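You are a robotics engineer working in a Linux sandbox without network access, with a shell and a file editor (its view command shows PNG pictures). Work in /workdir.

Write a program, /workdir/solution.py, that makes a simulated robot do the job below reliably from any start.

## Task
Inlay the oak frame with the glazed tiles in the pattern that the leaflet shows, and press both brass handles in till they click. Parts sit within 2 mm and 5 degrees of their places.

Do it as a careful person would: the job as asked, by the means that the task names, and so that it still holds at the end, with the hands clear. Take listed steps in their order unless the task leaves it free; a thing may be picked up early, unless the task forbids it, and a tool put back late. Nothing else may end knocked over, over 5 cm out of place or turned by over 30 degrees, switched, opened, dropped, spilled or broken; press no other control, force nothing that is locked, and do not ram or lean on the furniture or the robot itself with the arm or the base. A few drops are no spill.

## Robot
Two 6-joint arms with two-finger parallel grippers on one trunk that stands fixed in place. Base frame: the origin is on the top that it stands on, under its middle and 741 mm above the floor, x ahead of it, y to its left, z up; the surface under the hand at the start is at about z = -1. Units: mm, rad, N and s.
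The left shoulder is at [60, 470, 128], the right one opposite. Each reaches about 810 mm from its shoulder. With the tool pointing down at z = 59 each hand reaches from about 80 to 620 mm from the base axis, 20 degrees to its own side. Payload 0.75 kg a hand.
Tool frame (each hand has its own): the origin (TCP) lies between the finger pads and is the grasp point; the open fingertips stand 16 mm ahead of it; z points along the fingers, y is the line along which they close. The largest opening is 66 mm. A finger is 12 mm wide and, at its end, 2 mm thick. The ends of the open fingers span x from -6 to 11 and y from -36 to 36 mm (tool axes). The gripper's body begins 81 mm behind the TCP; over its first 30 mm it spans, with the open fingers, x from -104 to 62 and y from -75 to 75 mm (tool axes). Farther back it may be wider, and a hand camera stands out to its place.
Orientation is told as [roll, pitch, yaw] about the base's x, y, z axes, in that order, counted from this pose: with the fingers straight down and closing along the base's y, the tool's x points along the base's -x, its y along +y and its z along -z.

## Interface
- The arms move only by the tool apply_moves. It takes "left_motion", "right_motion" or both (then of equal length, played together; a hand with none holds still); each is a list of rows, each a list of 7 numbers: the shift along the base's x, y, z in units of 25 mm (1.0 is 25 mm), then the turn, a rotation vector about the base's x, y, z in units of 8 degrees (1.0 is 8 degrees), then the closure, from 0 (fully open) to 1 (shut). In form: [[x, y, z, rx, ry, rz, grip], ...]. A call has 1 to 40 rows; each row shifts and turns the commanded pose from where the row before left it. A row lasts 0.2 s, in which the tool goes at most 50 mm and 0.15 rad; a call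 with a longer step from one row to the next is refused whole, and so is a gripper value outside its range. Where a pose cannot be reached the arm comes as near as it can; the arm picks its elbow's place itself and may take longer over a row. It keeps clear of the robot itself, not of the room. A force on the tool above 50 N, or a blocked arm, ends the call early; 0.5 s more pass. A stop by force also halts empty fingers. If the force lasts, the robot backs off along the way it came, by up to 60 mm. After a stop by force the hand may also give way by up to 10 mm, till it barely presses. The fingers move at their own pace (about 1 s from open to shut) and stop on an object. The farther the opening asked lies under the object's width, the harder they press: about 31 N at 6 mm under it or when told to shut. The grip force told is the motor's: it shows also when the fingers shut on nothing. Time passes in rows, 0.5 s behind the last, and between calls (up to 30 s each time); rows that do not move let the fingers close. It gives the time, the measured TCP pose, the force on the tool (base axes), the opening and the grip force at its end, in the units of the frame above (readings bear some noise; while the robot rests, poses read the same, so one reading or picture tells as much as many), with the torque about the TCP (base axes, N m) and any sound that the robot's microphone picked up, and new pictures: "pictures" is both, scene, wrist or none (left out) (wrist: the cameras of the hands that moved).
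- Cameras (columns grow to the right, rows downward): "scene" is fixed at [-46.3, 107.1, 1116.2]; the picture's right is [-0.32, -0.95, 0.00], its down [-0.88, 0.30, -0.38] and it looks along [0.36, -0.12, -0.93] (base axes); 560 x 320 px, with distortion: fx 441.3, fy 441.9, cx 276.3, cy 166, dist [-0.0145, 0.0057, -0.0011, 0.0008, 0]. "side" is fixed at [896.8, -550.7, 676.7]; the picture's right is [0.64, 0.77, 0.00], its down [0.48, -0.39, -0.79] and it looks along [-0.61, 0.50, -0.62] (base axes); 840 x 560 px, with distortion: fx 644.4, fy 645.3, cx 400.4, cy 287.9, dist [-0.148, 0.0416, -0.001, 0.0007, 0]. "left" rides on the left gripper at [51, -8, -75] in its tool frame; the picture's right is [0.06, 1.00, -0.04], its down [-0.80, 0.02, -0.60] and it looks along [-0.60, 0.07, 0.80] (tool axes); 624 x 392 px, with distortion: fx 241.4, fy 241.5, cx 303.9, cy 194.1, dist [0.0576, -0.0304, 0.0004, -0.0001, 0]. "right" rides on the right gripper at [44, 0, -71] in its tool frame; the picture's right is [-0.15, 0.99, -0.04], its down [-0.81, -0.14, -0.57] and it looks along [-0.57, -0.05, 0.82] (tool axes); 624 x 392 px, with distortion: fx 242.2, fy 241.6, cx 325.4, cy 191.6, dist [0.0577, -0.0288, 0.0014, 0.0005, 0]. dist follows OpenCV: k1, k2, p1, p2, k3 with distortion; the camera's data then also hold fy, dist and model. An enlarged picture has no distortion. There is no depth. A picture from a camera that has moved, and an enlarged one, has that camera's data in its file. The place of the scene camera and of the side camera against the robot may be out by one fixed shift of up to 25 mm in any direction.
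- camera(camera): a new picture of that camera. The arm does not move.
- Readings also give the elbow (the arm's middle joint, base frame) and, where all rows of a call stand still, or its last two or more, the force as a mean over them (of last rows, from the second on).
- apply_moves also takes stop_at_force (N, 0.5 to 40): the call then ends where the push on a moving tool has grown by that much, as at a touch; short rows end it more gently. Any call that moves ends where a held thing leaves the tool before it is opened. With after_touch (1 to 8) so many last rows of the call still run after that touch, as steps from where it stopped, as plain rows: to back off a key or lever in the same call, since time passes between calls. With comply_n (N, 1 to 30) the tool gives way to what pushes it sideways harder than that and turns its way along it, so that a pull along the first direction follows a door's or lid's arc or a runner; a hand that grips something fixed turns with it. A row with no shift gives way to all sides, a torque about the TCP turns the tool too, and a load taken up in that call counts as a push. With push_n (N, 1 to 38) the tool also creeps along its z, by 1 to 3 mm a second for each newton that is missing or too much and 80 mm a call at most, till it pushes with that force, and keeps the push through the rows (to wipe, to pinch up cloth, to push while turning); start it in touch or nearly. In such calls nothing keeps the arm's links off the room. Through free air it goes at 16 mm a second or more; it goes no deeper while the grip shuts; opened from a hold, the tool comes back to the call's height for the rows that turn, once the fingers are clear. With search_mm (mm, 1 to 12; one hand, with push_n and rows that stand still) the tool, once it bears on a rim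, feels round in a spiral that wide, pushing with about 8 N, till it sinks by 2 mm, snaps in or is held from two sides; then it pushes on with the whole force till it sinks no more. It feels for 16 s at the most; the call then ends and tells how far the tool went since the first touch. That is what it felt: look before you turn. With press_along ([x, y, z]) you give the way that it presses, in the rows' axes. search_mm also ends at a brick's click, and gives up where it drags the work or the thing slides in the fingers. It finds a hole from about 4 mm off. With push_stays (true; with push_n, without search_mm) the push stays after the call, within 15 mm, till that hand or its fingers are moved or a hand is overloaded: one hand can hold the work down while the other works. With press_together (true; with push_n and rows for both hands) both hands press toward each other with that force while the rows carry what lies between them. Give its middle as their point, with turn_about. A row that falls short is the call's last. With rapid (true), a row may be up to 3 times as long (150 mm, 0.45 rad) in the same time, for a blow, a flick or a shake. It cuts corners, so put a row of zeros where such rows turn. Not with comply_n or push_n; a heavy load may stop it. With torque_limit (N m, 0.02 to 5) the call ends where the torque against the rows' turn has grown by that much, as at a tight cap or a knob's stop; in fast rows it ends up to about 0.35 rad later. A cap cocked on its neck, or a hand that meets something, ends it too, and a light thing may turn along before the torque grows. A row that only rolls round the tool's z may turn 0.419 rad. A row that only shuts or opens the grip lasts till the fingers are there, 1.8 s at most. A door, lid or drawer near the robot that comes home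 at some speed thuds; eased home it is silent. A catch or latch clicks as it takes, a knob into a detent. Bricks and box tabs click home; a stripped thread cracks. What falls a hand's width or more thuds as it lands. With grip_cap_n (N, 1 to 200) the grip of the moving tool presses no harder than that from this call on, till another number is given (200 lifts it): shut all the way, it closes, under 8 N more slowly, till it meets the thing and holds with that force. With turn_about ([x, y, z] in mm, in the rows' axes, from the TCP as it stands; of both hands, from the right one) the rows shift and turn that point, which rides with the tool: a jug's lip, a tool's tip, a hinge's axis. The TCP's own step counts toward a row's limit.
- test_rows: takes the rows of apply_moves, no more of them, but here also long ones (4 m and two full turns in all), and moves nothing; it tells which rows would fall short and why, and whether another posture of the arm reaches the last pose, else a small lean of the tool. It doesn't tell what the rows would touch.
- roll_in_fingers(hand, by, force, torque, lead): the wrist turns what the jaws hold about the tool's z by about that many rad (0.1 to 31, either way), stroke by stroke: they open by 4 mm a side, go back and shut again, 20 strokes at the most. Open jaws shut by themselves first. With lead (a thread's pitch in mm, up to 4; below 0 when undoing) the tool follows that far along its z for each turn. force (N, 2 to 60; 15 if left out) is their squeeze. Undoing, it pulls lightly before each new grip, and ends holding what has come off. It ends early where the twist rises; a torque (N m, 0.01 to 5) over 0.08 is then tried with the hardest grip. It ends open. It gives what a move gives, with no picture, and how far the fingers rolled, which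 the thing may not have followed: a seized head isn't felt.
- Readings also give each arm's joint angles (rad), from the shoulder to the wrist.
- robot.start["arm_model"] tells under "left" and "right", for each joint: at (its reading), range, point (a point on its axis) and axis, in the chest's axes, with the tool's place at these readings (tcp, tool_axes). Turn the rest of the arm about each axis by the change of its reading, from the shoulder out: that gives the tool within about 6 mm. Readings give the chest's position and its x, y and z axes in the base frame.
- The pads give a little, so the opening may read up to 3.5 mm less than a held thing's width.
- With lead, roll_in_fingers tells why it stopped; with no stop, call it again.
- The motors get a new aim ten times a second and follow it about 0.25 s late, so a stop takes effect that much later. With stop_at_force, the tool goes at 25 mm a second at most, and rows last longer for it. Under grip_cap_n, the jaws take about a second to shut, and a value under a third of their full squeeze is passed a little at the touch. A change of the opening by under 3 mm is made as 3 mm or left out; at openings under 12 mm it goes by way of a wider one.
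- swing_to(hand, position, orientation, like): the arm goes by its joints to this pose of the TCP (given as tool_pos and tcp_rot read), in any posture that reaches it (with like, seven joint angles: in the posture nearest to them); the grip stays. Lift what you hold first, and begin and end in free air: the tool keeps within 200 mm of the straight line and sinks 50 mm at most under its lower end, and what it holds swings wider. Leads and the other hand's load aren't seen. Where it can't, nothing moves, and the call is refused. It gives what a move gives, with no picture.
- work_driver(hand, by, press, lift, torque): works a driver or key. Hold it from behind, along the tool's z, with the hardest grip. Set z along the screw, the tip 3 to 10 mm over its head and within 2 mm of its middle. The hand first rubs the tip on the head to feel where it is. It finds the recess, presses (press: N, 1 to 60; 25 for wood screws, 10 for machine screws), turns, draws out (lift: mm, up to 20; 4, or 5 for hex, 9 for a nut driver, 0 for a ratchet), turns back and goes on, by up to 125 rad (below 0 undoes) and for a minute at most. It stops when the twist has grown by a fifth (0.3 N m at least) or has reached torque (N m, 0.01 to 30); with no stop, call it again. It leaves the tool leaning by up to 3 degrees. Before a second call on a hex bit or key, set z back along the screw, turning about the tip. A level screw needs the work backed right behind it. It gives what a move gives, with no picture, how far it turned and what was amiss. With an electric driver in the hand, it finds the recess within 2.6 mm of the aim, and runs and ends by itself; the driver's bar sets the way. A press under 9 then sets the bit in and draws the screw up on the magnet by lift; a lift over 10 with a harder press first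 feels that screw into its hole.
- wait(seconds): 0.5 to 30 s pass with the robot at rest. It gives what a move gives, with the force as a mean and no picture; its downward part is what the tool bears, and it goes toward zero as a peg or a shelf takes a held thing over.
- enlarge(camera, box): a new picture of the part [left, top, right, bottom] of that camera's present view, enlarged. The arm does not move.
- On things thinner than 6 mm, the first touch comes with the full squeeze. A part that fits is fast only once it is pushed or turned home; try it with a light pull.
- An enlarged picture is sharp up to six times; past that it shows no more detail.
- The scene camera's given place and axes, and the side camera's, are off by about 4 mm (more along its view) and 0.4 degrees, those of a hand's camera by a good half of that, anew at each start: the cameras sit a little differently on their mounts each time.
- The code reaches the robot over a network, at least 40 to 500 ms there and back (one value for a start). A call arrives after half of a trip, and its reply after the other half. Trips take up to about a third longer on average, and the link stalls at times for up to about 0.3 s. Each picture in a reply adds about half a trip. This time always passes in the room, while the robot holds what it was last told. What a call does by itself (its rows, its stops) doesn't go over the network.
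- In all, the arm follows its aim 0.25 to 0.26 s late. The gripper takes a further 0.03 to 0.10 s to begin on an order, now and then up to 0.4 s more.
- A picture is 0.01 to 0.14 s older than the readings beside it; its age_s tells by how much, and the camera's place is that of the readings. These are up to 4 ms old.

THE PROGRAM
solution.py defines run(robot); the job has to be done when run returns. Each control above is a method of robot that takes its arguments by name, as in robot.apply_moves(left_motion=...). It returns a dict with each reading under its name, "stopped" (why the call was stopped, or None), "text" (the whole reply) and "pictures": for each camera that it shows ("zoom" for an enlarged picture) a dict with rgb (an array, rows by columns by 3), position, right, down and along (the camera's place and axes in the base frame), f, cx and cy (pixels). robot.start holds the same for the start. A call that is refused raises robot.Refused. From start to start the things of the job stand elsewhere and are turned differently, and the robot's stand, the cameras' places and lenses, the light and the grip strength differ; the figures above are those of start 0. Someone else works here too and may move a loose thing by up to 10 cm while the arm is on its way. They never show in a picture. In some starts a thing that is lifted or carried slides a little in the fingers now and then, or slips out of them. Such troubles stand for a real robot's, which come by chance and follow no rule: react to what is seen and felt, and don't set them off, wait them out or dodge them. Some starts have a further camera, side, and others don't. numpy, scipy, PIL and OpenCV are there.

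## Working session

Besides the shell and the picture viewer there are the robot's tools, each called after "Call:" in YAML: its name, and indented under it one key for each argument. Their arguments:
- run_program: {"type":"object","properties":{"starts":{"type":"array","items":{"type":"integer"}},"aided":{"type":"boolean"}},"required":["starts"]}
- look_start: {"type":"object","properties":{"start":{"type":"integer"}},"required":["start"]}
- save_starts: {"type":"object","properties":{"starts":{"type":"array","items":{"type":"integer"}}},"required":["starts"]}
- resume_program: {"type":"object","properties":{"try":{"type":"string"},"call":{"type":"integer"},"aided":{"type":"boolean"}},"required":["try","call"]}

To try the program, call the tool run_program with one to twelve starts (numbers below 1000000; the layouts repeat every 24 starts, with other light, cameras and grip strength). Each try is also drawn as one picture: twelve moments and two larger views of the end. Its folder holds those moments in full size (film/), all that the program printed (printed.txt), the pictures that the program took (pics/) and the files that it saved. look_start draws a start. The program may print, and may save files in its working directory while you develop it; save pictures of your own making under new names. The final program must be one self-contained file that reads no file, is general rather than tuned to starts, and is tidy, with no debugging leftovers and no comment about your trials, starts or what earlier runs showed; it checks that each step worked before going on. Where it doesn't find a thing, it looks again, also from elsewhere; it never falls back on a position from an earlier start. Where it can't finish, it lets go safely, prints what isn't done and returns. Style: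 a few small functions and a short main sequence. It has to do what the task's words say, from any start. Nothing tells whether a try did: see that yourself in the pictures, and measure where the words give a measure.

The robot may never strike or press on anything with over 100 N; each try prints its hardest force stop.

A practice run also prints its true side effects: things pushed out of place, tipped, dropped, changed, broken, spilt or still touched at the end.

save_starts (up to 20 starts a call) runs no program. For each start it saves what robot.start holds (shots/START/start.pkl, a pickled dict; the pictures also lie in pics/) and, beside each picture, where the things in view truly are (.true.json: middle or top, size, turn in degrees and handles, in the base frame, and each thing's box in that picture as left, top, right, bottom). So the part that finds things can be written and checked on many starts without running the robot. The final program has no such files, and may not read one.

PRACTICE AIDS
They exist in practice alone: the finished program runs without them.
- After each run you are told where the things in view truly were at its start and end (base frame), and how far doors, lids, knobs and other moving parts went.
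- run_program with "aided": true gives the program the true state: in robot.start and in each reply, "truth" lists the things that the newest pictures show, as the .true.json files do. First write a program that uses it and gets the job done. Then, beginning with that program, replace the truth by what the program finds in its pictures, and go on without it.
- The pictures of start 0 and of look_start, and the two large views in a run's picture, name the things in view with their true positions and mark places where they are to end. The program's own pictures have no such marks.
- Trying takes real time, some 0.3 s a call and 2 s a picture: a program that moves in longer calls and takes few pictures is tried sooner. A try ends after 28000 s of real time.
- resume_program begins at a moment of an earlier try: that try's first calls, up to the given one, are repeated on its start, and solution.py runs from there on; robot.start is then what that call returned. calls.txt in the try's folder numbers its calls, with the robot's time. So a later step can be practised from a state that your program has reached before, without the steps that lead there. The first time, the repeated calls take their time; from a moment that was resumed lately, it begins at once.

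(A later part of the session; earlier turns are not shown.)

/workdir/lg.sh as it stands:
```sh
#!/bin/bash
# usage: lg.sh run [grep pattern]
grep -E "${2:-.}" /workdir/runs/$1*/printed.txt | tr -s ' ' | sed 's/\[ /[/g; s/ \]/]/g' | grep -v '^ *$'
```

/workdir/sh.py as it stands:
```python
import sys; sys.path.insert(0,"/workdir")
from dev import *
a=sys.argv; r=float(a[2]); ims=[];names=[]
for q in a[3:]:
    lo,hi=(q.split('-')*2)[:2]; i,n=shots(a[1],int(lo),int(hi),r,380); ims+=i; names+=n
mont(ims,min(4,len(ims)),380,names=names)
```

Call:
run_program:
  starts: [24,31]
  aided: true

```text
start 24: the program ran to its end; ended at 1537 s after 1362 calls; force stops 0; side effects: none; picture: runs/015_start24/film.png
truly, at the start (base frame, mm): red square tile middle [490.0, -364.0, 17.0], turned -142.0 degrees; red square tile middle [261.0, 276.0, 17.0], turned -76.0 degrees; yellow square tile middle [521.0, 436.0, 17.0], turned -16.0 degrees; yellow square tile middle [274.0, 429.0, 17.0], turned 138.0 degrees; teal square tile middle [219.0, -390.0, 17.0], turned 144.0 degrees; teal square tile middle [354.0, -154.0, 17.0], turned 78.0 degrees; teal square tile middle [324.0, -320.0, 17.0], turned 164.0 degrees; teal square tile middle [376.0, 334.0, 17.0], turned -32.0 degrees; white large triangle tile middle [339.0, -253.0, 17.0], turned 167.0 degrees; white large triangle tile middle [349.0, 485.0, 17.0], turned -16.0 degrees; white large triangle tile middle [340.0, 271.0, 17.0], turned 165.0 degrees; white large triangle tile middle [196.0, 412.0, 5.0], turned 89.0 degrees; yellow large triangle tile middle [423.0, -448.0, 8.0], turned 124.0 degrees; yellow large triangle tile middle [342.0, -380.0, 17.0], turned -44.0 degrees; red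 small triangle tile middle [418.0, -147.0, 17.0], turned 117.0 degrees; red small triangle tile middle [478.0, 390.0, 17.0], turned 17.0 degrees
truly, at the end (base frame, mm): red square tile middle [490.0, -364.0, 17.0], turned -142.0 degrees; red square tile middle [261.0, 276.0, 17.0], turned -76.0 degrees; yellow square tile middle [521.0, 436.0, 17.0], turned -16.0 degrees; yellow square tile middle [275.0, 429.0, 17.0], turned 138.0 degrees; teal square tile middle [219.0, -390.0, 17.0], turned 144.0 degrees; teal square tile middle [354.0, -154.0, 17.0], turned 78.0 degrees; teal square tile middle [325.0, -320.0, 17.0], turned 164.0 degrees; teal square tile middle [376.0, 334.0, 17.0], turned -32.0 degrees; white large triangle tile middle [339.0, -253.0, 17.0], turned 167.0 degrees; white large triangle tile middle [350.0, 485.0, 17.0], turned -16.0 degrees; white large triangle tile middle [340.0, 271.0, 17.0], turned 165.0 degrees; white large triangle tile middle [196.0, 412.0, 5.0], turned 89.0 degrees; yellow large triangle tile middle [423.0, -449.0, 8.0], turned 124.0 degrees; yellow large triangle tile middle [342.0, -380.0, 17.0], turned -44.0 degrees; red small triangle tile middle [419.0, -148.0, 17.0], turned 117.0 degrees; red small triangle tile middle [478.0, 390.0, 17.0], turned 17.0 degrees

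start 31: the program ran to its end; ended at 1988 s after 1008 calls; force stops 0; side effects: none; picture: runs/015_start31/film.png
truly, at the start (base frame, mm): red square tile middle [416.0, -416.0, 16.0], turned 34.0 degrees; red square tile middle [426.0, -560.0, 4.0], turned -175.0 degrees; yellow square tile middle [248.0, -381.0, 16.0], turned 33.0 degrees; yellow square tile middle [354.0, 282.0, 16.0], turned 96.0 degrees; teal square tile middle [286.0, 367.0, 16.0], turned -92.0 degrees; teal square tile middle [151.0, 282.0, 12.0], turned -50.0 degrees; teal square tile middle [235.0, 152.0, 16.0], turned -167.0 degrees; teal square tile middle [386.0, -242.0, 16.0], turned 91.0 degrees; white large triangle tile middle [522.0, -331.0, 16.0], turned -143.0 degrees; white large triangle tile middle [474.0, 262.0, 16.0], turned -138.0 degrees; white large triangle tile middle [319.0, -366.0, 16.0], turned -77.0 degrees; white large triangle tile middle [229.0, 237.0, 16.0], turned 79.0 degrees; yellow large triangle tile middle [558.0, -393.0, 4.0], turned 25.0 degrees; yellow large triangle tile middle [491.0, -70.0, 16.0], turned 66.0 degrees; red small triangle tile middle [468.0, -248.0, 16.0], turned -165.0 degrees; red small triangle tile middle [455.0, 339.0, 16.0], turned -57.0 degrees
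truly, at the end (base frame, mm): red square tile middle [417.0, -415.0, 16.0], turned 34.0 degrees; red square tile middle [426.0, -560.0, 4.0], turned -175.0 degrees; yellow square tile middle [249.0, -381.0, 16.0], turned 33.0 degrees; yellow square tile middle [354.0, 282.0, 16.0], turned 96.0 degrees; teal square tile middle [286.0, 367.0, 16.0], turned -92.0 degrees; teal square tile middle [150.0, 282.0, 12.0], turned -49.0 degrees; teal square tile middle [235.0, 152.0, 16.0], turned -167.0 degrees; teal square tile middle [386.0, -242.0, 16.0], turned 91.0 degrees; white large triangle tile middle [522.0, -331.0, 16.0], turned -143.0 degrees; white large triangle tile middle [474.0, 262.0, 16.0], turned -138.0 degrees; white large triangle tile middle [320.0, -365.0, 16.0], turned -77.0 degrees; white large triangle tile middle [230.0, 238.0, 16.0], turned 79.0 degrees; yellow large triangle tile middle [558.0, -393.0, 4.0], turned 25.0 degrees; yellow large triangle tile middle [492.0, -70.0, 16.0], turned 66.0 degrees; red small triangle tile middle [469.0, -247.0, 16.0], turned -165.0 degrees; red small triangle tile middle [455.0, 340.0, 16.0], turned -57.0 degrees
```

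```bash
cd /workdir; ./lg.sh 015_start24 | tail -n +32 | grep -vE 'missing|renew' | head -70 | cut -c1-210
```

```text
[46] rms [0.63 0.46 0.28 0.55 0.63 0.48] [13.47 11.38 2.66 0.01]
[64] frame [318.9 39.1 20.4 0. 0. 88.4]
[85] NEXT brass handle [505.8 -167.5 18.1 96. -0. -91.7] [0.32 0.98] t= None
[87] inspect r 0.93 [504.1 -168.2 17.7 94.2 1.4 -91.6] [0.8 0.1 -1.8 0. 0. 0.] [0.42 1.1]
[87] plan 1 right cost 25.3 pick [476.9 -163.7 23.7 1.8 -1.4 88.4] [0. 0. -3.5] put [278.7 -108.6 38.6 44. 0. -1.6]
[89] inspect r 0.94 [504.7 -168.4 18. 94.9 1.1 -92.] [0.5 0.9 -2. 0. 0. 0.] [0.45 1.18]
[89] plan 1 right cost 24.7 pick [477.6 -163.7 23.7 1.1 -1.1 88.] [0. 0. -3.5] put [278.7 -108.6 38.6 44. 0. -1.6]
[91] again [-0.2 -0.1 0.2 1.2 0.7 0.2]
[101] gripped [1.02 0.42 -0.07] 8.2 8.6 [0.3 0.5 2.3]
[103] again [0.6 -0.8 0.5 -0.3 0.1 0.3]
[108] NEXT brass handle [274.4 -124.7 15.8 52. 0. 178.4] [0.45 1.18] t= 144.9
[110] TROUBLE a handle is not where it was seen ['look_over', 'inspect']
[140] NEXT brass handle [272.3 -158.4 18. 96. -0. 177.1] [0.32 0.96] t= None
[143] inspect r 0.94 [271.9 -158.4 17.8 95.1 0.6 176.9] [0.1 0.1 -0.7 0. 0. 0.] [0.41 1.04]
[143] plan 1 right cost 25.1 pick [277.2 -131.3 23.4 0.9 -0.6 -3.1] [0. 0. -3.5] put [278.7 -108.6 38.6 44. 0. -1.6]
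[145] inspect r 0.94 [271.2 -158.2 18.7 96.7 1. 177.5] [0.9 -0.6 -2.3 0. 0. 0.] [0.4 1.14]
[145] plan 1 right cost 23.8 pick [276.3 -130.8 23.5 -0.7 -1. -2.5] [0. 0. -3.5] put [278.7 -108.6 38.6 44. 0. -1.6]
[147] again [-0.3 -0.2 0.2 0.6 1.4 0.6]
[151] gripped [0.48 -0.36 -0.46] 8.2 8.6 [2. 2.4 0.2]
[153] again [0.7 -0.5 0.3 -0.5 -0.6 0.1]
[164] NEXT brass handle [274.4 -124.7 15.8 52. 0. 178.4] [0.4 1.11] t= 239.1
[166] inspect r 0.94 [273.2 -140.7 18. 95.2 0.8 175.2] [0.3 0.2 -1.7 0. 0. 0.] [0.39 1.05]
[166] plan 1 right cost 28.1 pick [309.7 -128.2 25.1 -0.8 5.2 85.1] [0. 0. -1.75] put [309.9 -118.9 31.3 0. -38. 88.4]
[168] inspect r 0.87 [274.2 -140.8 17.8 94.5 -0.4 175.4] [-0.3 0.3 -1.2 0. 0. 0.] [0.41 1.06]
[168] plan 1 right cost 28.6 pick [241. -122.6 24.9 0.4 4.5 85.4] [0. 0. -1.75] put [240. -116.9 31.3 0. -38. 88.4]
[170] again [0.5 0.1 0.1 -0.3 1. -0.1]
[179] gripped [0.53 -1. -0.66] 7.8 8.6 [0.9 -0.8 -0.3]
[181] again [-0.2 -0.3 -0.4 1.2 -0.4 -0.2]
[192] NEXT brass handle [274.4 -124.7 15.8 52. 0. 178.4] [0.4 1.11] t= 273.8
[194] inspect r 0.91 [276.7 -128. 18.4 55.7 -1. 178.4] [-0.1 0.6 -2.4 0. 0. 0.] [0.41 1.11]
[194] plan 0 right cost 12.7 pick [281.7 -106.5 41.9 8.3 1. -1.6] [0. 0. -1.75] put [318.9 -101.3 59.9 64. 0. -1.6]
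[196] inspect r 0.87 [276.1 -127.9 18.5 53.4 0.6 178.3] [0.9 -0.2 -2.9 0. 0. 0.] [0.42 1.18]
[196] plan 0 right cost 10.1 pick [280.3 -107.3 43.1 10.6 -0.6 -1.7] [0. 0. 0.] put [318.9 -101.3 59.9 64. 0. -1.6]
[198] again [-0.6 -0.5 0.1 0.4 1.4 0.5]
[208] gripped [-1.84 -0.11 -0.93] 8.2 8.6 [-0.2 0.2 6.1]
[210] track 0.73 0.88 [-0.1 -2.2 3.2 -11. 0.6 1.4]
[210] again [-0.7 -0.4 0.5 0.4 0.5 0.1]
[221] track 0.65 0.77 [-0.2 -4.6 0.5 -9.9 -0.9 -0.2]
[221] align [2.69 1.51] [0.1 -2.5 -1.3 0.1 0.2 0.3] held [0.2 -0.2 0.2 0. -0. 0.3] F0.90 [0.5 2.2 0.3 -0.1 0.1 -0.2] F0.98 [0.3 3.1 -0.7 0.2 -0.2 -0.2]
[230] align [1.36 1.55] [0.5 -1.1 0.8 -0.2 -1. -0.1] held [-0. -0.1 -0.5 0.4 -1.3 -0.3] F0.92 [0.8 2.1 0.3 -0.1 0. -0.3] F0.98 [0.3 3.1 -0.7 0.1 -0.2 -0.2]
[248] align [1.29 0.86] [-0.3 -0.4 -0.4 0.5 0.6 1.1] held [0.1 -0. -0. 0.3 -0.6 -0.1] F0.90 [0.6 2.1 0.3 -0.1 0. -0.2] F0.98 [0.2 3.1 -0.7 0.2 -0.2 -0.2]
[257] align [1.26 0.24] [0. 0.7 0.1 0.1 0.2 0.7] held [0.1 -0.1 0. 0.6 -0.2 -0.1] F0.90 [0.6 2.3 0.3 -0.1 -0. -0.2] F0.98 [0.2 3.1 -0.8 0.2 -0.2 -0.2]
[259] align [1.28 0.27] [-0. 0.7 0.1 0.2 0.3 0.8] held [0.2 -0.2 0.1 0.6 -0.2 -0.] F0.90 [0.6 2.3 0.3 -0.1 -0. -0.2] F0.98 [0.2 3.1 -0.8 0.2 -0.2 -0.2]
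[261] align [1.19 0.24] [-0. 0.6 0.1 -0. 0.2 0.8] held [0.2 -0.2 -0. 0.8 -0.2 -0.1] F0.90 [0.6 2.3 0.3 -0.1 -0. -0.2] F0.98 [0.2 3.1 -0.8 0.2 -0.2 -0.2]
[263] align [1.25 0.25] [0. 0.7 0.1 0.1 0.2 0.7] held [0.1 -0.1 0. 0.6 -0.2 -0.] F0.90 [0.6 2.2 0.3 -0.1 0. -0.2] F0.98 [0.2 3.1 -0.8 0.2 -0.2 -0.2]
[265] align [1.21 0.21] [-0. 0.6 0. 0. 0.2 0.8] held [0.2 -0.2 -0. 0.7 -0.2 -0.1] F0.90 [0.6 2.3 0.3 -0.1 -0. -0.2] F0.98 [0.2 3.1 -0.8 0.2 -0.2 -0.2]
[267] align [1.16 0.29] [-0. 0.6 0.1 0.1 0.3 0.7] held [0.2 -0.2 -0. 0.7 -0.2 0.] F0.90 [0.6 2.3 0.3 -0.1 0. -0.2] F0.98 [0.2 3.1 -0.8 0.2 -0.2 -0.2]
[269] lowered [2.98 4.43] [0.9 2.4 7.2 -0.1 0.3 0.5] [0.3 2. 4.2]
[285] align [0.98 0.81] [-0.2 0.1 0.4 0.9 0.5 1.] held [0.1 -0. -0.2 -0.1 0.1 0.2] F0.90 [0.7 1.9 0.2 -0.1 0. -0.2] F0.98 [0.2 3.1 -0.8 0.2 -0.2 -0.2]
[302] align [0.62 1.93] [-0. -0.3 -1.2 0. -0.9 0.1] held [-0.3 0.1 0.3 -0.1 -0.8 -0.5] F0.90 [0.6 2.2 0.3 -0.1 0.1 -0.3] F0.98 [0.2 3.2 -0.8 0.2 -0.2 -0.2]
[317] align [1.37 0.65] [-0.1 -0.8 0.2 -0. 0.6 0.8] held [0. 0. 0. -0.2 -0. -0.] F0.92 [0.6 2.2 0.7 -0. 0. -0.3] F0.98 [0.2 3.2 -0.8 0.2 -0.2 -0.2]
[319] align [1.33 0.72] [-0.1 -0.8 0.2 0. 0.8 0.7] held [0.1 0. -0. -0.2 -0.1 0.1] F0.92 [0.6 2.2 0.7 -0. 0. -0.3] F0.98 [0.1 3.2 -0.8 0.2 -0.2 -0.2]
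[321] align [1.4 0.69] [-0.1 -0.8 0.2 -0. 0.7 0.8] held [0.1 0. -0. -0.2 -0. 0.] F0.92 [0.6 2.2 0.7 -0. 0. -0.3] F0.98 [0.2 3.2 -0.8 0.2 -0.2 -0.2]
[327] align [0.47 0.69] [-0. -0. 0.5 0.6 -0.1 0.2] held [0. 0.1 -0. -0.3 -0.3 -0.1] F0.90 [0.7 2. 0. -0.1 0. -0.2] F0.98 [0.1 3.2 -0.8 0.2 -0.2 -0.2]
[329] lowered [2.74 3.81] [0.8 2.3 6.7 0.4 -0.1 0.4] [-2.7 -0.3 5.6]
[347] align [2.17 3.01] [1. -1.6 -2.7 -0.7 -0.4 0.4] held [-0.1 -0.1 -0.5 0.2 -0.3 -0.4] F0.89 [0.6 2.1 0.2 -0. 0.1 -0.2] F0.98 [0.1 3.3 -0.8 0.2 -0.2 -0.2]
[364] align [1.77 1.85] [0.9 -1.2 -1.8 -0.2 0.1 0.4] held [-0.2 -0.1 -0.2 0.2 -0. -0.4] F0.92 [0.7 2. 0.5 -0. 0.1 -0.3] F0.98 [0.1 3.3 -0.9 0.2 -0.1 -0.2]
[372] align [1.44 0.9] [-0.1 -0.5 0.6 0.8 0.3 0.9] held [-0. 0.1 -0.4 0. 0.4 -0.5] F0.90 [0.6 2.1 0.2 -0.1 0.1 -0.3] F0.98 [0.1 3.3 -0.9 0.2 -0.2 -0.2]
[381] align [0.74 0.35] [-0.5 -0.1 0. 0.6 0.4 -0.4] held [-0.2 -0. -0.1 -0.1 -0.3 -0.1] F0.90 [0.4 2. 0.3 -0.1 0.1 -0.2] F0.98 [0.1 3.3 -0.9 0.2 -0.2 -0.2]
[383] lowered [3.85 2.88] [3. 1.9 5.8 0. -0. 0.7] [-0.1 1.2 3.6]
[393] align [1.01 0.36] [-0.4 -0. 0.2 0.6 0.1 1.] held [-0.1 -0. -0.3 0.1 0.3 -0.3] F0.90 [0.5 2.1 -0. -0.1 0.1 -0.2] F0.98 [0.1 3.3 -0.9 0.2 -0.2 -0.2]
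[404] align [1.07 0.91] [0.1 0.7 -0.6 0.5 -0.5 0.4] held [-0.2 -0. -0.1 0.1 0.2 -0.4] F0.90 [0.6 2.1 0. -0.1 0.1 -0.2] F0.98 [0.1 3.3 -0.9 0.2 -0.1 -0.2]
[421] align [1.67 0.92] [-0.9 -0.5 0.4 1. 0.6 0.9] held [0.2 -0.1 -0.6 -0.1 0.6 0.] F0.89 [0.7 2.3 0.4 -0. 0.1 -0.3] F0.98 [0. 3.3 -1. 0.2 -0.1 -0.2]
[438] align [0.58 1.4] [-0.1 0.1 -0.8 0.4 -0.8 0.3] held [-0.2 0.1 -0.5 -0.1 0. -0.5] F0.91 [0.8 2.2 0.3 -0.1 0.1 -0.3] F0.98 [0. 3.4 -1. 0.2 -0.1 -0.2]
[440] lowered [3.25 3.02] [3.1 0.1 5.8 -0. -0.3 0.6] [-0.9 1.2 4.]
[450] align [0.6 0.16] [-0. -0.2 -0. 0.7 -0.1 -0.1] held [-0.4 0. -0.3 -0.4 -0.5 -0.2] F0.91 [0.8 2.1 0.3 -0.1 0.1 -0.3] F0.98 [-0. 3.4 -1. 0.2 -0.1 -0.2]
[452] lowered [3.24 0.46] [0.3 -2.6 2.7 -0.2 0.3 0.9] [-2.7 -1. -0.7]
[452] TROUBLE the handle did not go in ['insert']
[509] NEXT brass handle [276.9 -128.1 18.9 54. -3.1 -179.1] [0.39 1.1] t= None
[511] inspect r 0.9 [277.1 -127.8 16.8 54.3 0.1 178.] [0.1 0.1 -0.7 0. 0. 0.] [0.42 1.12]
```

```bash
cd /workdir && python3 sh.py 015_start24 60 196 210 267 450; for r in 24 31; do ./lg.sh 015_start$r 'TROUBLE|press|SEAT|RESULT|real|Error' | cut -c1-160; done;  ./lg.sh 015_start31 'lowered|track' | head -20
```

```text
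[110] TROUBLE a handle is not where it was seen ['look_over', 'inspect']
[452] TROUBLE the handle did not go in ['insert']
[721] TROUBLE the handle did not go in ['insert']
[870] SEAT brass handle at [-133. 0.] 2.57 2.82 [-0.5 -0.9 2.2 -0.1 -0.8 2.2] F0.89 [0.4 0.6 -0.2 0. 0. -0.3] F0.96 [-0.6 0.3 -0.9 0. -0.1 -0.3]
[877] press 8 [-0.3 -0.5 1.1] [-1. -2.5 -6.7 -0.9 0.2 0.1] 36.0 []
[878] press 13 [0.5 -0.7 0.8] [-1.6 -3.3 -10.1 -1.4 0.6 0.2] 36.0 []
[879] press 18 [0.1 -0.7 1.6] [-2.7 -4.2 -15.7 -1.9 1.1 0.1] 36.0 []
[880] press 23 [0.5 -0.2 2.8] [-4. -5.9 -19.9 -2.5 1.5 0.1] 36.0 []
[881] press 28 [0.5 0.4 1.3] [-5. -7.6 -23.8 -2.9 1.8 0.2] 36.0 []
[882] press 33 [-0.5 -0.5 0.9] [-6.4 -9.5 -27.5 -3.5 2.1 0.1] 36.0 []
[883] press 38 [1.2 1.8 3.9] [-7. -10.5 -30.5 -3.9 2.4 0.1] 35.9 []
[884] press 43 [0. 0.5 9.1] [-6.9 -10.8 -30.9 -3.9 2.4 0.1] 35.9 []
[885] press 48 [-0.5 -0.5 14.2] [-6.9 -10.8 -30.9 -3.9 2.4 0.1] 35.9 []
[890] SEAT brass handle at [-133. 0.] 2.98 3.83 [-0. -0.1 2.6 -0.5 -1.7 3.9] F0.95 [0.4 0.4 0.1 0.1 -0. -0.2] F0.88 [-0.3 0.4 -0.5 0.1 -0.1 -0.2]
[895] press 8 [0.5 -0.5 2.5] [-0.8 -1.4 -5.4 -0.6 0.3 0.1] 36.0 []
[896] press 13 [0.3 0.5 1.5] [-2.1 -3.4 -10. -1.2 0.8 0.1] 36.0 []
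[897] press 18 [0.6 0.9 2.1] [-3. -4.8 -14. -1.6 1. 0.1] 36.0 []
[898] press 23 [-0.1 -0.2 1.8] [-4.2 -6.4 -19. -2.2 1.5 0.1] 36.0 []
[899] press 28 [0.4 1. 3.2] [-4.9 -7.9 -23.3 -2.7 1.8 0.] 36.0 []
[900] press 33 [-0.7 -0.9 1.] [-5.5 -8.9 -27.8 -3.2 2.1 0.] 36.0 []
[901] press 38 [-0.7 0.6 3.1] [-6.1 -9.4 -30.5 -3.5 2.3 0.1] 36.0 []
[902] press 43 [1.1 2.1 10.] [-6.1 -9.4 -30.6 -3.5 2.3 0.1] 36.0 []
[903] press 48 [2. 2. 12.4] [-6.1 -9.4 -30.6 -3.5 2.2 0.1] 36.0 []
[908] SEAT brass handle at [-133. 0.] 3.77 3.16 [-0.1 0.7 2.4 -1.3 -0.9 3.8] F0.94 [0.4 0.3 -0.2 0.1 -0. -0.2] F0.89 [-0.3 0.7 -0.3 0.1 -0. -0.2]
[917] press 8 [-0.3 0. 1.9] [-1.6 -2.2 -7.5 -0.5 0.4 -0.1] 36.0 []
[918] press 13 [0.8 -0.9 2.] [-2.2 -3.7 -12.4 -1. 0.7 -0.] 36.0 []
[919] press 18 [-0.2 0.6 1.7] [-3.4 -5.2 -16.9 -1.5 1.1 -0.1] 36.0 []
[920] press 23 [-0.7 -0.5 0.7] [-4.1 -6.2 -21.2 -2.1 1.4 -0.] 36.0 []
[921] press 28 [1.3 0.2 2.4] [-5.7 -8.4 -25.7 -2.6 1.7 -0.1] 36.0 []
[922] press 33 [-1.4 -1.1 1.2] [-6.4 -9.6 -31. -3.3 2.2 -0.] 36.0 []
[923] press 38 [1.5 1.1 3.5] [-7.1 -10.7 -32.2 -3.5 2.3 -0.] 36.0 []
[924] press 43 [-0.4 -0.4 8.9] [-7.2 -10.7 -32.2 -3.5 2.3 -0.] 36.0 []
[925] press 48 [2. 2.1 13.2] [-7.2 -10.7 -32.3 -3.5 2.3 -0.] 36.2 []
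[930] TROUBLE the handle was lost from sight ['seat', 'track']
[1025] SEAT brass handle at [133. 0.] 0.41 2.24 [0.2 0.1 2. -0.1 -0.3 -0.3] F0.78 [0.8 -1.2 -0.5 0.1 -0.1 0.] F0.95 [-0.6 -1.8 -1.5 -0.2 -0.1 0.1]
[1031] press 8 [0.3 -1.3 17.9] [-0.1 0. -0.1 -0.1 -0.1 0.] 36.0 []
[1032] press 13 [1. -1.3 20.1] [-0.2 0. -0.2 -0.1 -0.2 0.] 36.0 []
[1033] press 18 [1.9 -2.6 25.3] [-0.3 0. -0.5 -0.2 -0.2 0.] 36.0 []
[1034] press 23 [0.7 -1. 29.6] [-0.4 1. -1.2 -0.1 -0.1 0.] 36.0 ['heard: snap']
[1035] press 28 [0.8 0.4 31.8] [-0.2 1.4 -0.9 0. -0. 0.] 36.0 []
[1036] press 33 [0.4 -1.2 36.9] [-0.2 1.5 -1. 0. -0. 0.] 36.0 []
[1037] press 38 [-1.2 1.1 38.3] [-0.1 1.6 -1. -0. -0. 0.] 36.0 []
[1038] press 43 [0.1 0.2 42.4] [-0.1 1.7 -1. -0. -0. 0.] 36.0 []
[1043] SEAT brass handle at [133. 0.] 0.6 1.27 [0.1 -0.2 0.7 -0.4 0.7 -0.5] F0.87 [0.3 -1. 0.2 0. -0.2 -0.1] F0.94 [-0.4 -0.9 -0.9 -0. -0. -0.1]
[1049] press 8 [-0.2 -0.6 19.3] [-0. 0. -0. 0.1 -0.1 -0.1] 35.2 []
[1050] press 13 [-2.1 3. 20.4] [0.4 0. 0.1 -0. -0.2 -0.1] 36.0 []
[1051] press 18 [0.6 0. 23.4] [0.4 0. 0.1 -0. -0.2 -0.1] 36.0 []
[1052] press 23 [1.5 -0.1 27.8] [0.4 0. -0. -0. -0.2 -0.1] 35.9 []
[1053] press 28 [0.8 -1.8 31.9] [0.3 0. -0. -0. -0.2 -0.1] 35.9 []
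[1054] press 33 [4.1 -1.5 41.2] [0.4 0. -0. -0. -0.2 -0.1] 36.0 []
[1059] SEAT brass handle at [133. 0.] 0.58 1.39 [-0.1 -0.2 0.7 -0.3 0.9 -0.5] F0.88 [0.5 -1.1 0.3 -0. -0.2 -0.] F0.95 [-0.3 -0.9 -0.6 0. -0. 0.]
[1064] press 8 [1.4 0.6 17.5] [-0.1 0. -0. -0.1 -0.2 -0.1] 35.2 []
[1065] press 13 [-0.6 0.1 20.3] [0.3 -0.1 0.1 -0.1 -0.3 -0.1] 36.0 []
[1066] press 18 [0. -0.5 25.1] [0.4 -0.1 -0. -0.1 -0.3 0.1] 36.0 []
[1067] press 23 [0.5 0.4 28.7] [0.4 -0.1 -0. -0.2 -0.3 0.1] 36.0 []
[1068] press 28 [2. -1.4 34.4] [0.3 -0.1 -0. -0.2 -0.3 0.1] 36.0 []
[1069] press 33 [3.2 -2.1 40.1] [0.3 -0.1 -0.1 -0.2 -0.3 0.1] 36.0 []
[1070] press 38 [3.2 -1.5 44.1] [0.3 0. -0.1 -0.2 -0.2 0.1] 35.9 []
[1075] SEAT brass handle at [133. 0.] 0.77 1.73 [-0. -0.2 0.9 -0.3 1.2 -0.7] F0.87 [0.6 -1.3 0.1 0. -0.2 -0.1] F0.95 [-0.4 -1. -1. -0. -0. -0.1]
[1081] press 8 [-2.4 1.6 16.2] [0. 0. -0.1 -0.2 -0.1 0.] 35.4 []
[1082] press 13 [-1.1 1.3 23.4] [0.1 0. -0.1 -0.2 -0.1 0.] 35.4 []
[1083] press 18 [0.5 0.8 26.8] [0.1 0. -0.1 -0.4 -0.2 -0.] 35.5 []
[1084] press 23 [-0.8 1.4 28.2] [0.1 0. -0.1 -0.4 -0.1 -0.] 35.5 []
[1085] press 28 [-0.7 0.3 29.6] [0.1 0. -0.1 -0.4 -0.1 -0.] 35.5 []
[1086] press 33 [1.4 0.2 34.3] [0.1 0. -0.1 -0.4 -0.2 0.] 35.5 []
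[1087] press 38 [-0.5 1.3 37.1] [0.1 0. -0.1 -0.4 -0.1 -0.] 35.5 []
[1088] press 43 [-0.9 0.7 41.6] [0.1 0. -0.2 -0.4 -0.1 -0.] 35.5 []
[1090] TROUBLE the brass handle at [133. 0.] does not go home ['seat']
[1352] TROUBLE the handle could not be lined up ['insert', 'align']
[1362] real 1868 cpu 356
[192] TROUBLE the handle was lost from sight ['seat', 'track']
[277] SEAT brass handle at [-133. 0.] 0.47 1.77 [0.1 -0.2 1.7 -0.2 -0. 0.3] F0.65 [-0.3 -1.8 0.3 -0. 0. -0.2] F0.90 [-0.7 -1.2 -0.1 0. 0.2 0.1]
[282] press 8 [0.2 -0.2 15.7] [0.2 0.5 -0.1 0.3 -0. 0.1] 36.0 []
[283] press 13 [-1.1 0.1 18.8] [0.2 0.5 -0.2 0.3 -0. 0.1] 36.0 []
[284] press 18 [0. 0.7 23.1] [0.2 0.2 -0.3 0.2 -0.1 0.1] 36.0 []
[285] press 23 [-0.5 1.1 24.9] [0.2 0.2 -0.3 0.2 -0.1 0.2] 36.0 []
[286] press 28 [0.2 -0.4 26.8] [0.2 0. -0.4 0.2 -0.1 0.1] 36.0 []
[287] press 33 [-0.1 -1. 29.1] [-0.2 -0.4 -1.3 0.1 -0.1 0.1] 36.0 ['heard: snap']
[288] press 38 [0.8 1. 41.1] [-0.2 -0.4 -1.4 0.1 -0.1 0.1] 36.0 []
[293] SEAT brass handle at [-133. 0.] 0.86 1.18 [-0.4 0.4 0.9 -0.1 -0.4 -0.2] F0.91 [0.7 -1.4 -0. 0.1 -0. -0.1] F0.91 [-1.8 -0.3 -0.4 0.2 0. -0.2]
[299] press 8 [0.1 0.4 17.9] [-0. 0. -0.1 0.3 -0.2 -0.] 35.6 []
[300] press 13 [-0.5 -0.2 23.6] [0.1 0. -0.1 0.4 -0.2 -0.] 35.6 []
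[301] press 18 [0.9 0.7 23.1] [0.1 0. -0.1 0.5 -0.1 -0.] 35.6 []
[302] press 23 [-1.2 0.1 24.5] [0.1 0. -0.1 0.4 -0.1 -0.] 35.6 []
[303] press 28 [2.1 1.2 28.3] [0.1 0. -0.2 0.4 -0.1 -0.] 35.6 []
[304] press 33 [-0.2 -0.5 34.3] [0.1 0. -0.3 0.5 -0.1 -0.] 35.6 []
[305] press 38 [0.5 0. 38.9] [0.1 0. -0.3 0.5 -0. -0.] 35.6 []
[306] press 43 [1.5 1.3 41.] [0.1 0. -0.3 0.5 -0. -0.] 35.6 []
[311] SEAT brass handle at [-133. 0.] 0.54 1.17 [-0.2 0.4 1.1 -0.1 -0.1 0.1] F0.90 [0.7 -1.5 -0.1 0.1 -0. -0.1] F0.92 [-2.1 -0.1 -0.6 0.2 0.1 -0.3]
[319] press 8 [0.5 1.3 16.1] [0. -0. -0.1 0.1 -0.1 -0.1] 35.7 []
[320] press 13 [-1.8 -0.5 18.6] [-0. 0. -0.1 0.1 -0.1 -0.] 35.7 []
[321] press 18 [-0.4 0.8 23.1] [0.1 0. -0.2 0.2 -0.1 -0.] 35.7 []
[322] press 23 [-0.6 0.4 31.5] [0.1 0. -0.2 0.2 -0.1 -0.] 35.7 []
[323] press 28 [0.5 1.1 33.1] [0.1 0.1 -0.3 0.1 -0.2 -0.] 35.7 []
[324] press 33 [-0.2 1.1 39.4] [0.1 0.1 -0.3 0.1 -0.2 -0.] 35.7 []
[325] press 38 [0.6 2. 40.8] [0.1 0.1 -0.3 0.2 -0.2 -0.] 35.7 []
[326] press 43 [0.7 2.2 41.5] [0.2 0.1 -0.4 0.2 -0.2 -0.] 35.7 []
[331] SEAT brass handle at [-133. 0.] 0.5 1.09 [0. 0.3 0.9 0.2 -0.3 0.3] F0.88 [0.7 -1.1 -0.1 0.1 -0. 0.] F0.91 [-1.6 -0.4 -0.2 0.2 0.1 -0.2]
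[337] press 8 [-1.9 -2.4 16.] [-0. 0. -0.1 0.1 -0. -0.] 35.6 []
[338] press 13 [1. 0.6 20.6] [-0. 0. -0.1 0.1 -0. -0.] 35.6 []
[339] press 18 [-0.7 0.5 23.1] [-0. 0.1 -0.2 0.3 -0.1 -0.] 35.6 []
[340] press 23 [-0.4 -1.3 29.6] [0. 0.1 -0.2 0.1 -0.2 -0.] 35.6 []
[341] press 28 [-1.4 -1.2 32.8] [-0. 0.1 -0.3 0.3 -0.1 -0.] 35.6 []
[342] press 33 [0.4 1.5 37.9] [-0. 0.2 -0.3 0.3 -0.1 -0.] 35.6 []
[343] press 38 [1.8 0.2 39.] [-0. 0.2 -0.3 0.3 -0.1 -0.] 35.6 []
[344] press 43 [-0.5 -1.1 40.7] [-0. 0.2 -0.4 0.3 -0.1 -0.] 35.6 []
[345] press 48 [-0.2 -0.4 47.2] [-0. 0.2 -0.4 0.3 -0.1 -0.] 35.7 []
[347] TROUBLE the brass handle at [-133. 0.] does not go home ['seat']
[462] TROUBLE the handle was not gripped well ['pick']
[567] TROUBLE the handle was not gripped well ['pick']
[646] TROUBLE the handle was not gripped well ['pick']
[682] TROUBLE the handle was not gripped well ['pick']
[751] TROUBLE a handle is not where it was seen ['approach', 'inspect']
[822] SEAT brass handle at [-133. 0.] 1.52 8.49 [0.8 0.3 -5.5 1. -4. 0.2] F0.90 [-0.6 1.3 1.9 0.2 0.2 -0.2] F0.91 [-1.5 1.4 -0.1 0.2 0.1 -0.2]
[841] press 8 [-1.5 -3.4 26.2] [-0.1 0.1 -0. 0.1 -0.3 -0.] 36.5 []
[842] press 13 [-0.4 -1.7 32.7] [0. 0.1 -0. 0.2 -0.3 0.1] 36.5 []
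[843] press 18 [-0.6 -0.9 36.1] [0.1 0.2 -0.1 0.2 -0.3 0.1] 36.5 []
[844] press 23 [-2.2 -2.3 38.5] [0.3 0.3 -0.1 0.3 -0.2 0.1] 36.4 []
[845] press 28 [-1. -1. 39.2] [0.2 0.4 -0.1 0.3 -0.2 0.1] 36.3 []
[846] press 33 [-2.3 -3. 45.5] [0.2 0.4 -0.2 0.3 -0.2 0.1] 36.3 []
[851] SEAT brass handle at [-133. 0.] 2.71 7.94 [0. 0.6 -4.8 1.1 -4.3 -2.4] F0.91 [1. 0.7 -0.5 0.1 -0. 0.1] F0.92 [-1.3 2. -0.6 0.2 0.1 -0.1]
[870] press 8 [-2. -3.7 25.9] [-0.1 0.1 -0. 0.1 -0.2 -0.] 36.5 []
[871] press 13 [-0.1 0.1 31.4] [-0.1 0.1 -0. 0.2 -0.2 0.1] 36.4 []
[872] press 18 [-0.2 -1.6 33.6] [-0. 0.2 -0. 0.3 -0.2 0.1] 36.3 []
[873] press 23 [-0.5 -1.6 35.8] [-0.1 0.3 -0.1 0.3 -0.2 0.1] 36.3 []
[874] press 28 [0.1 -1.1 37.4] [-0.1 0.3 -0.1 0.3 -0.2 0.1] 36.1 []
[875] press 33 [-1.1 -2.2 41.4] [-0.1 0.4 -0.1 0.3 -0.2 0.1] 36.0 []
[880] SEAT brass handle at [-133. 0.] 2.65 7.76 [0.2 0.5 -4.6 1.3 -4.2 -2.9] F0.93 [1.3 1.4 -0.8 -0. 0.1 0.2] F0.92 [-1.3 2.5 0.1 0.1 0.1 -0.]
[899] press 8 [-5.5 -5.8 24.9] [-0. 0. -0.1 0.1 -0.1 0.1] 36.5 []
[900] press 13 [-3.8 -3.6 26.5] [-0. 0.1 -0.1 0.1 -0.1 0.1] 36.4 []
[901] press 18 [-1.4 -2.1 32.3] [0.1 0.2 -0.1 0.3 -0.1 0.1] 36.5 []
[902] press 23 [-0.8 -2. 37.7] [0.1 0.3 -0.2 0.3 -0.1 0.1] 36.4 []
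[903] press 28 [-2.5 -1.8 38.7] [0.1 0.4 -0.2 0.3 -0.1 0.1] 36.3 []
[904] press 33 [-1.9 -0.4 44.3] [0.1 0.4 -0.2 0.3 -0.1 0.1] 36.1 []
[909] SEAT brass handle at [-133. 0.] 3.13 8.82 [0.3 -0.1 -5.3 1.7 -4.7 -2.3] F0.64 [0.2 -1.2 2.4 0.1 -0.1 0.1] F0.91 [-0.1 3. -0.4 0.2 0.1 0.1]
[928] press 8 [-2.7 -2.6 25.2] [-0. 0.1 -0. 0.1 -0.1 0.1] 36.5 []
[929] press 13 [-2. -4.5 27.9] [0. 0.2 -0. 0. -0.1 0.1] 36.3 []
[930] press 18 [-1.1 -2.8 34.6] [0.1 0.3 -0.1 0.1 -0.1 0.1] 36.4 []
[931] press 23 [-0.9 -2.8 35.5] [0. 0.3 -0.1 0.1 -0.1 0.1] 36.3 []
[932] press 28 [-2.2 -1.4 39.6] [-0.2 0.6 0.1 0.1 -0.1 0.1] 36.3 []
[933] press 33 [-1.1 -2.2 46.1] [-0.1 0.7 -0. 0.1 -0.1 0.1] 36.3 []
[935] TROUBLE the brass handle at [-133. 0.] does not go home ['seat']
[1007] RESULT ['red square at [-38. 0.]', 'red square at [38. 0.]', 'yellow square at [0. -38.]', 'yellow square at [0. 38.]', 'teal square at [-76. -38.]', 'te
[1008] real 2200 cpu 615
[163] lowered [2.64 3.4] [0.6 -2.4 6.1 -0.2 0.3 -0.3] [-1.3 -0.3 4.1]
[188] lowered [0.67 2.6] [0.5 -0.1 5.4 0.2 0.2 0.] [-0.4 0.4 3.1]
[192] TROUBLE the handle was lost from sight ['seat', 'track']
[238] track 0.82 0.93 [-0.2 -0.1 0.4 -0. 0.4 0.1]
[273] lowered [0.43 1.08] [-0.1 -0.3 2. -0.3 -0.1 0.1] [3.4 -5. 0.2]
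[534] track 0.23 0.52 [0.6 -3.6 -3.6 5.5 6.6 0.2]
[539] track 0.3 0.47 [-0. -1.4 -4.5 -2.5 5.5 0.]
[639] track 0.32 0.45 [-1.9 -1.6 -2.3 2.9 0.9 3.1]
[822] track 0.5 0.68 [2.2 0.1 1.9 0.4 -7.1 0.1]
```

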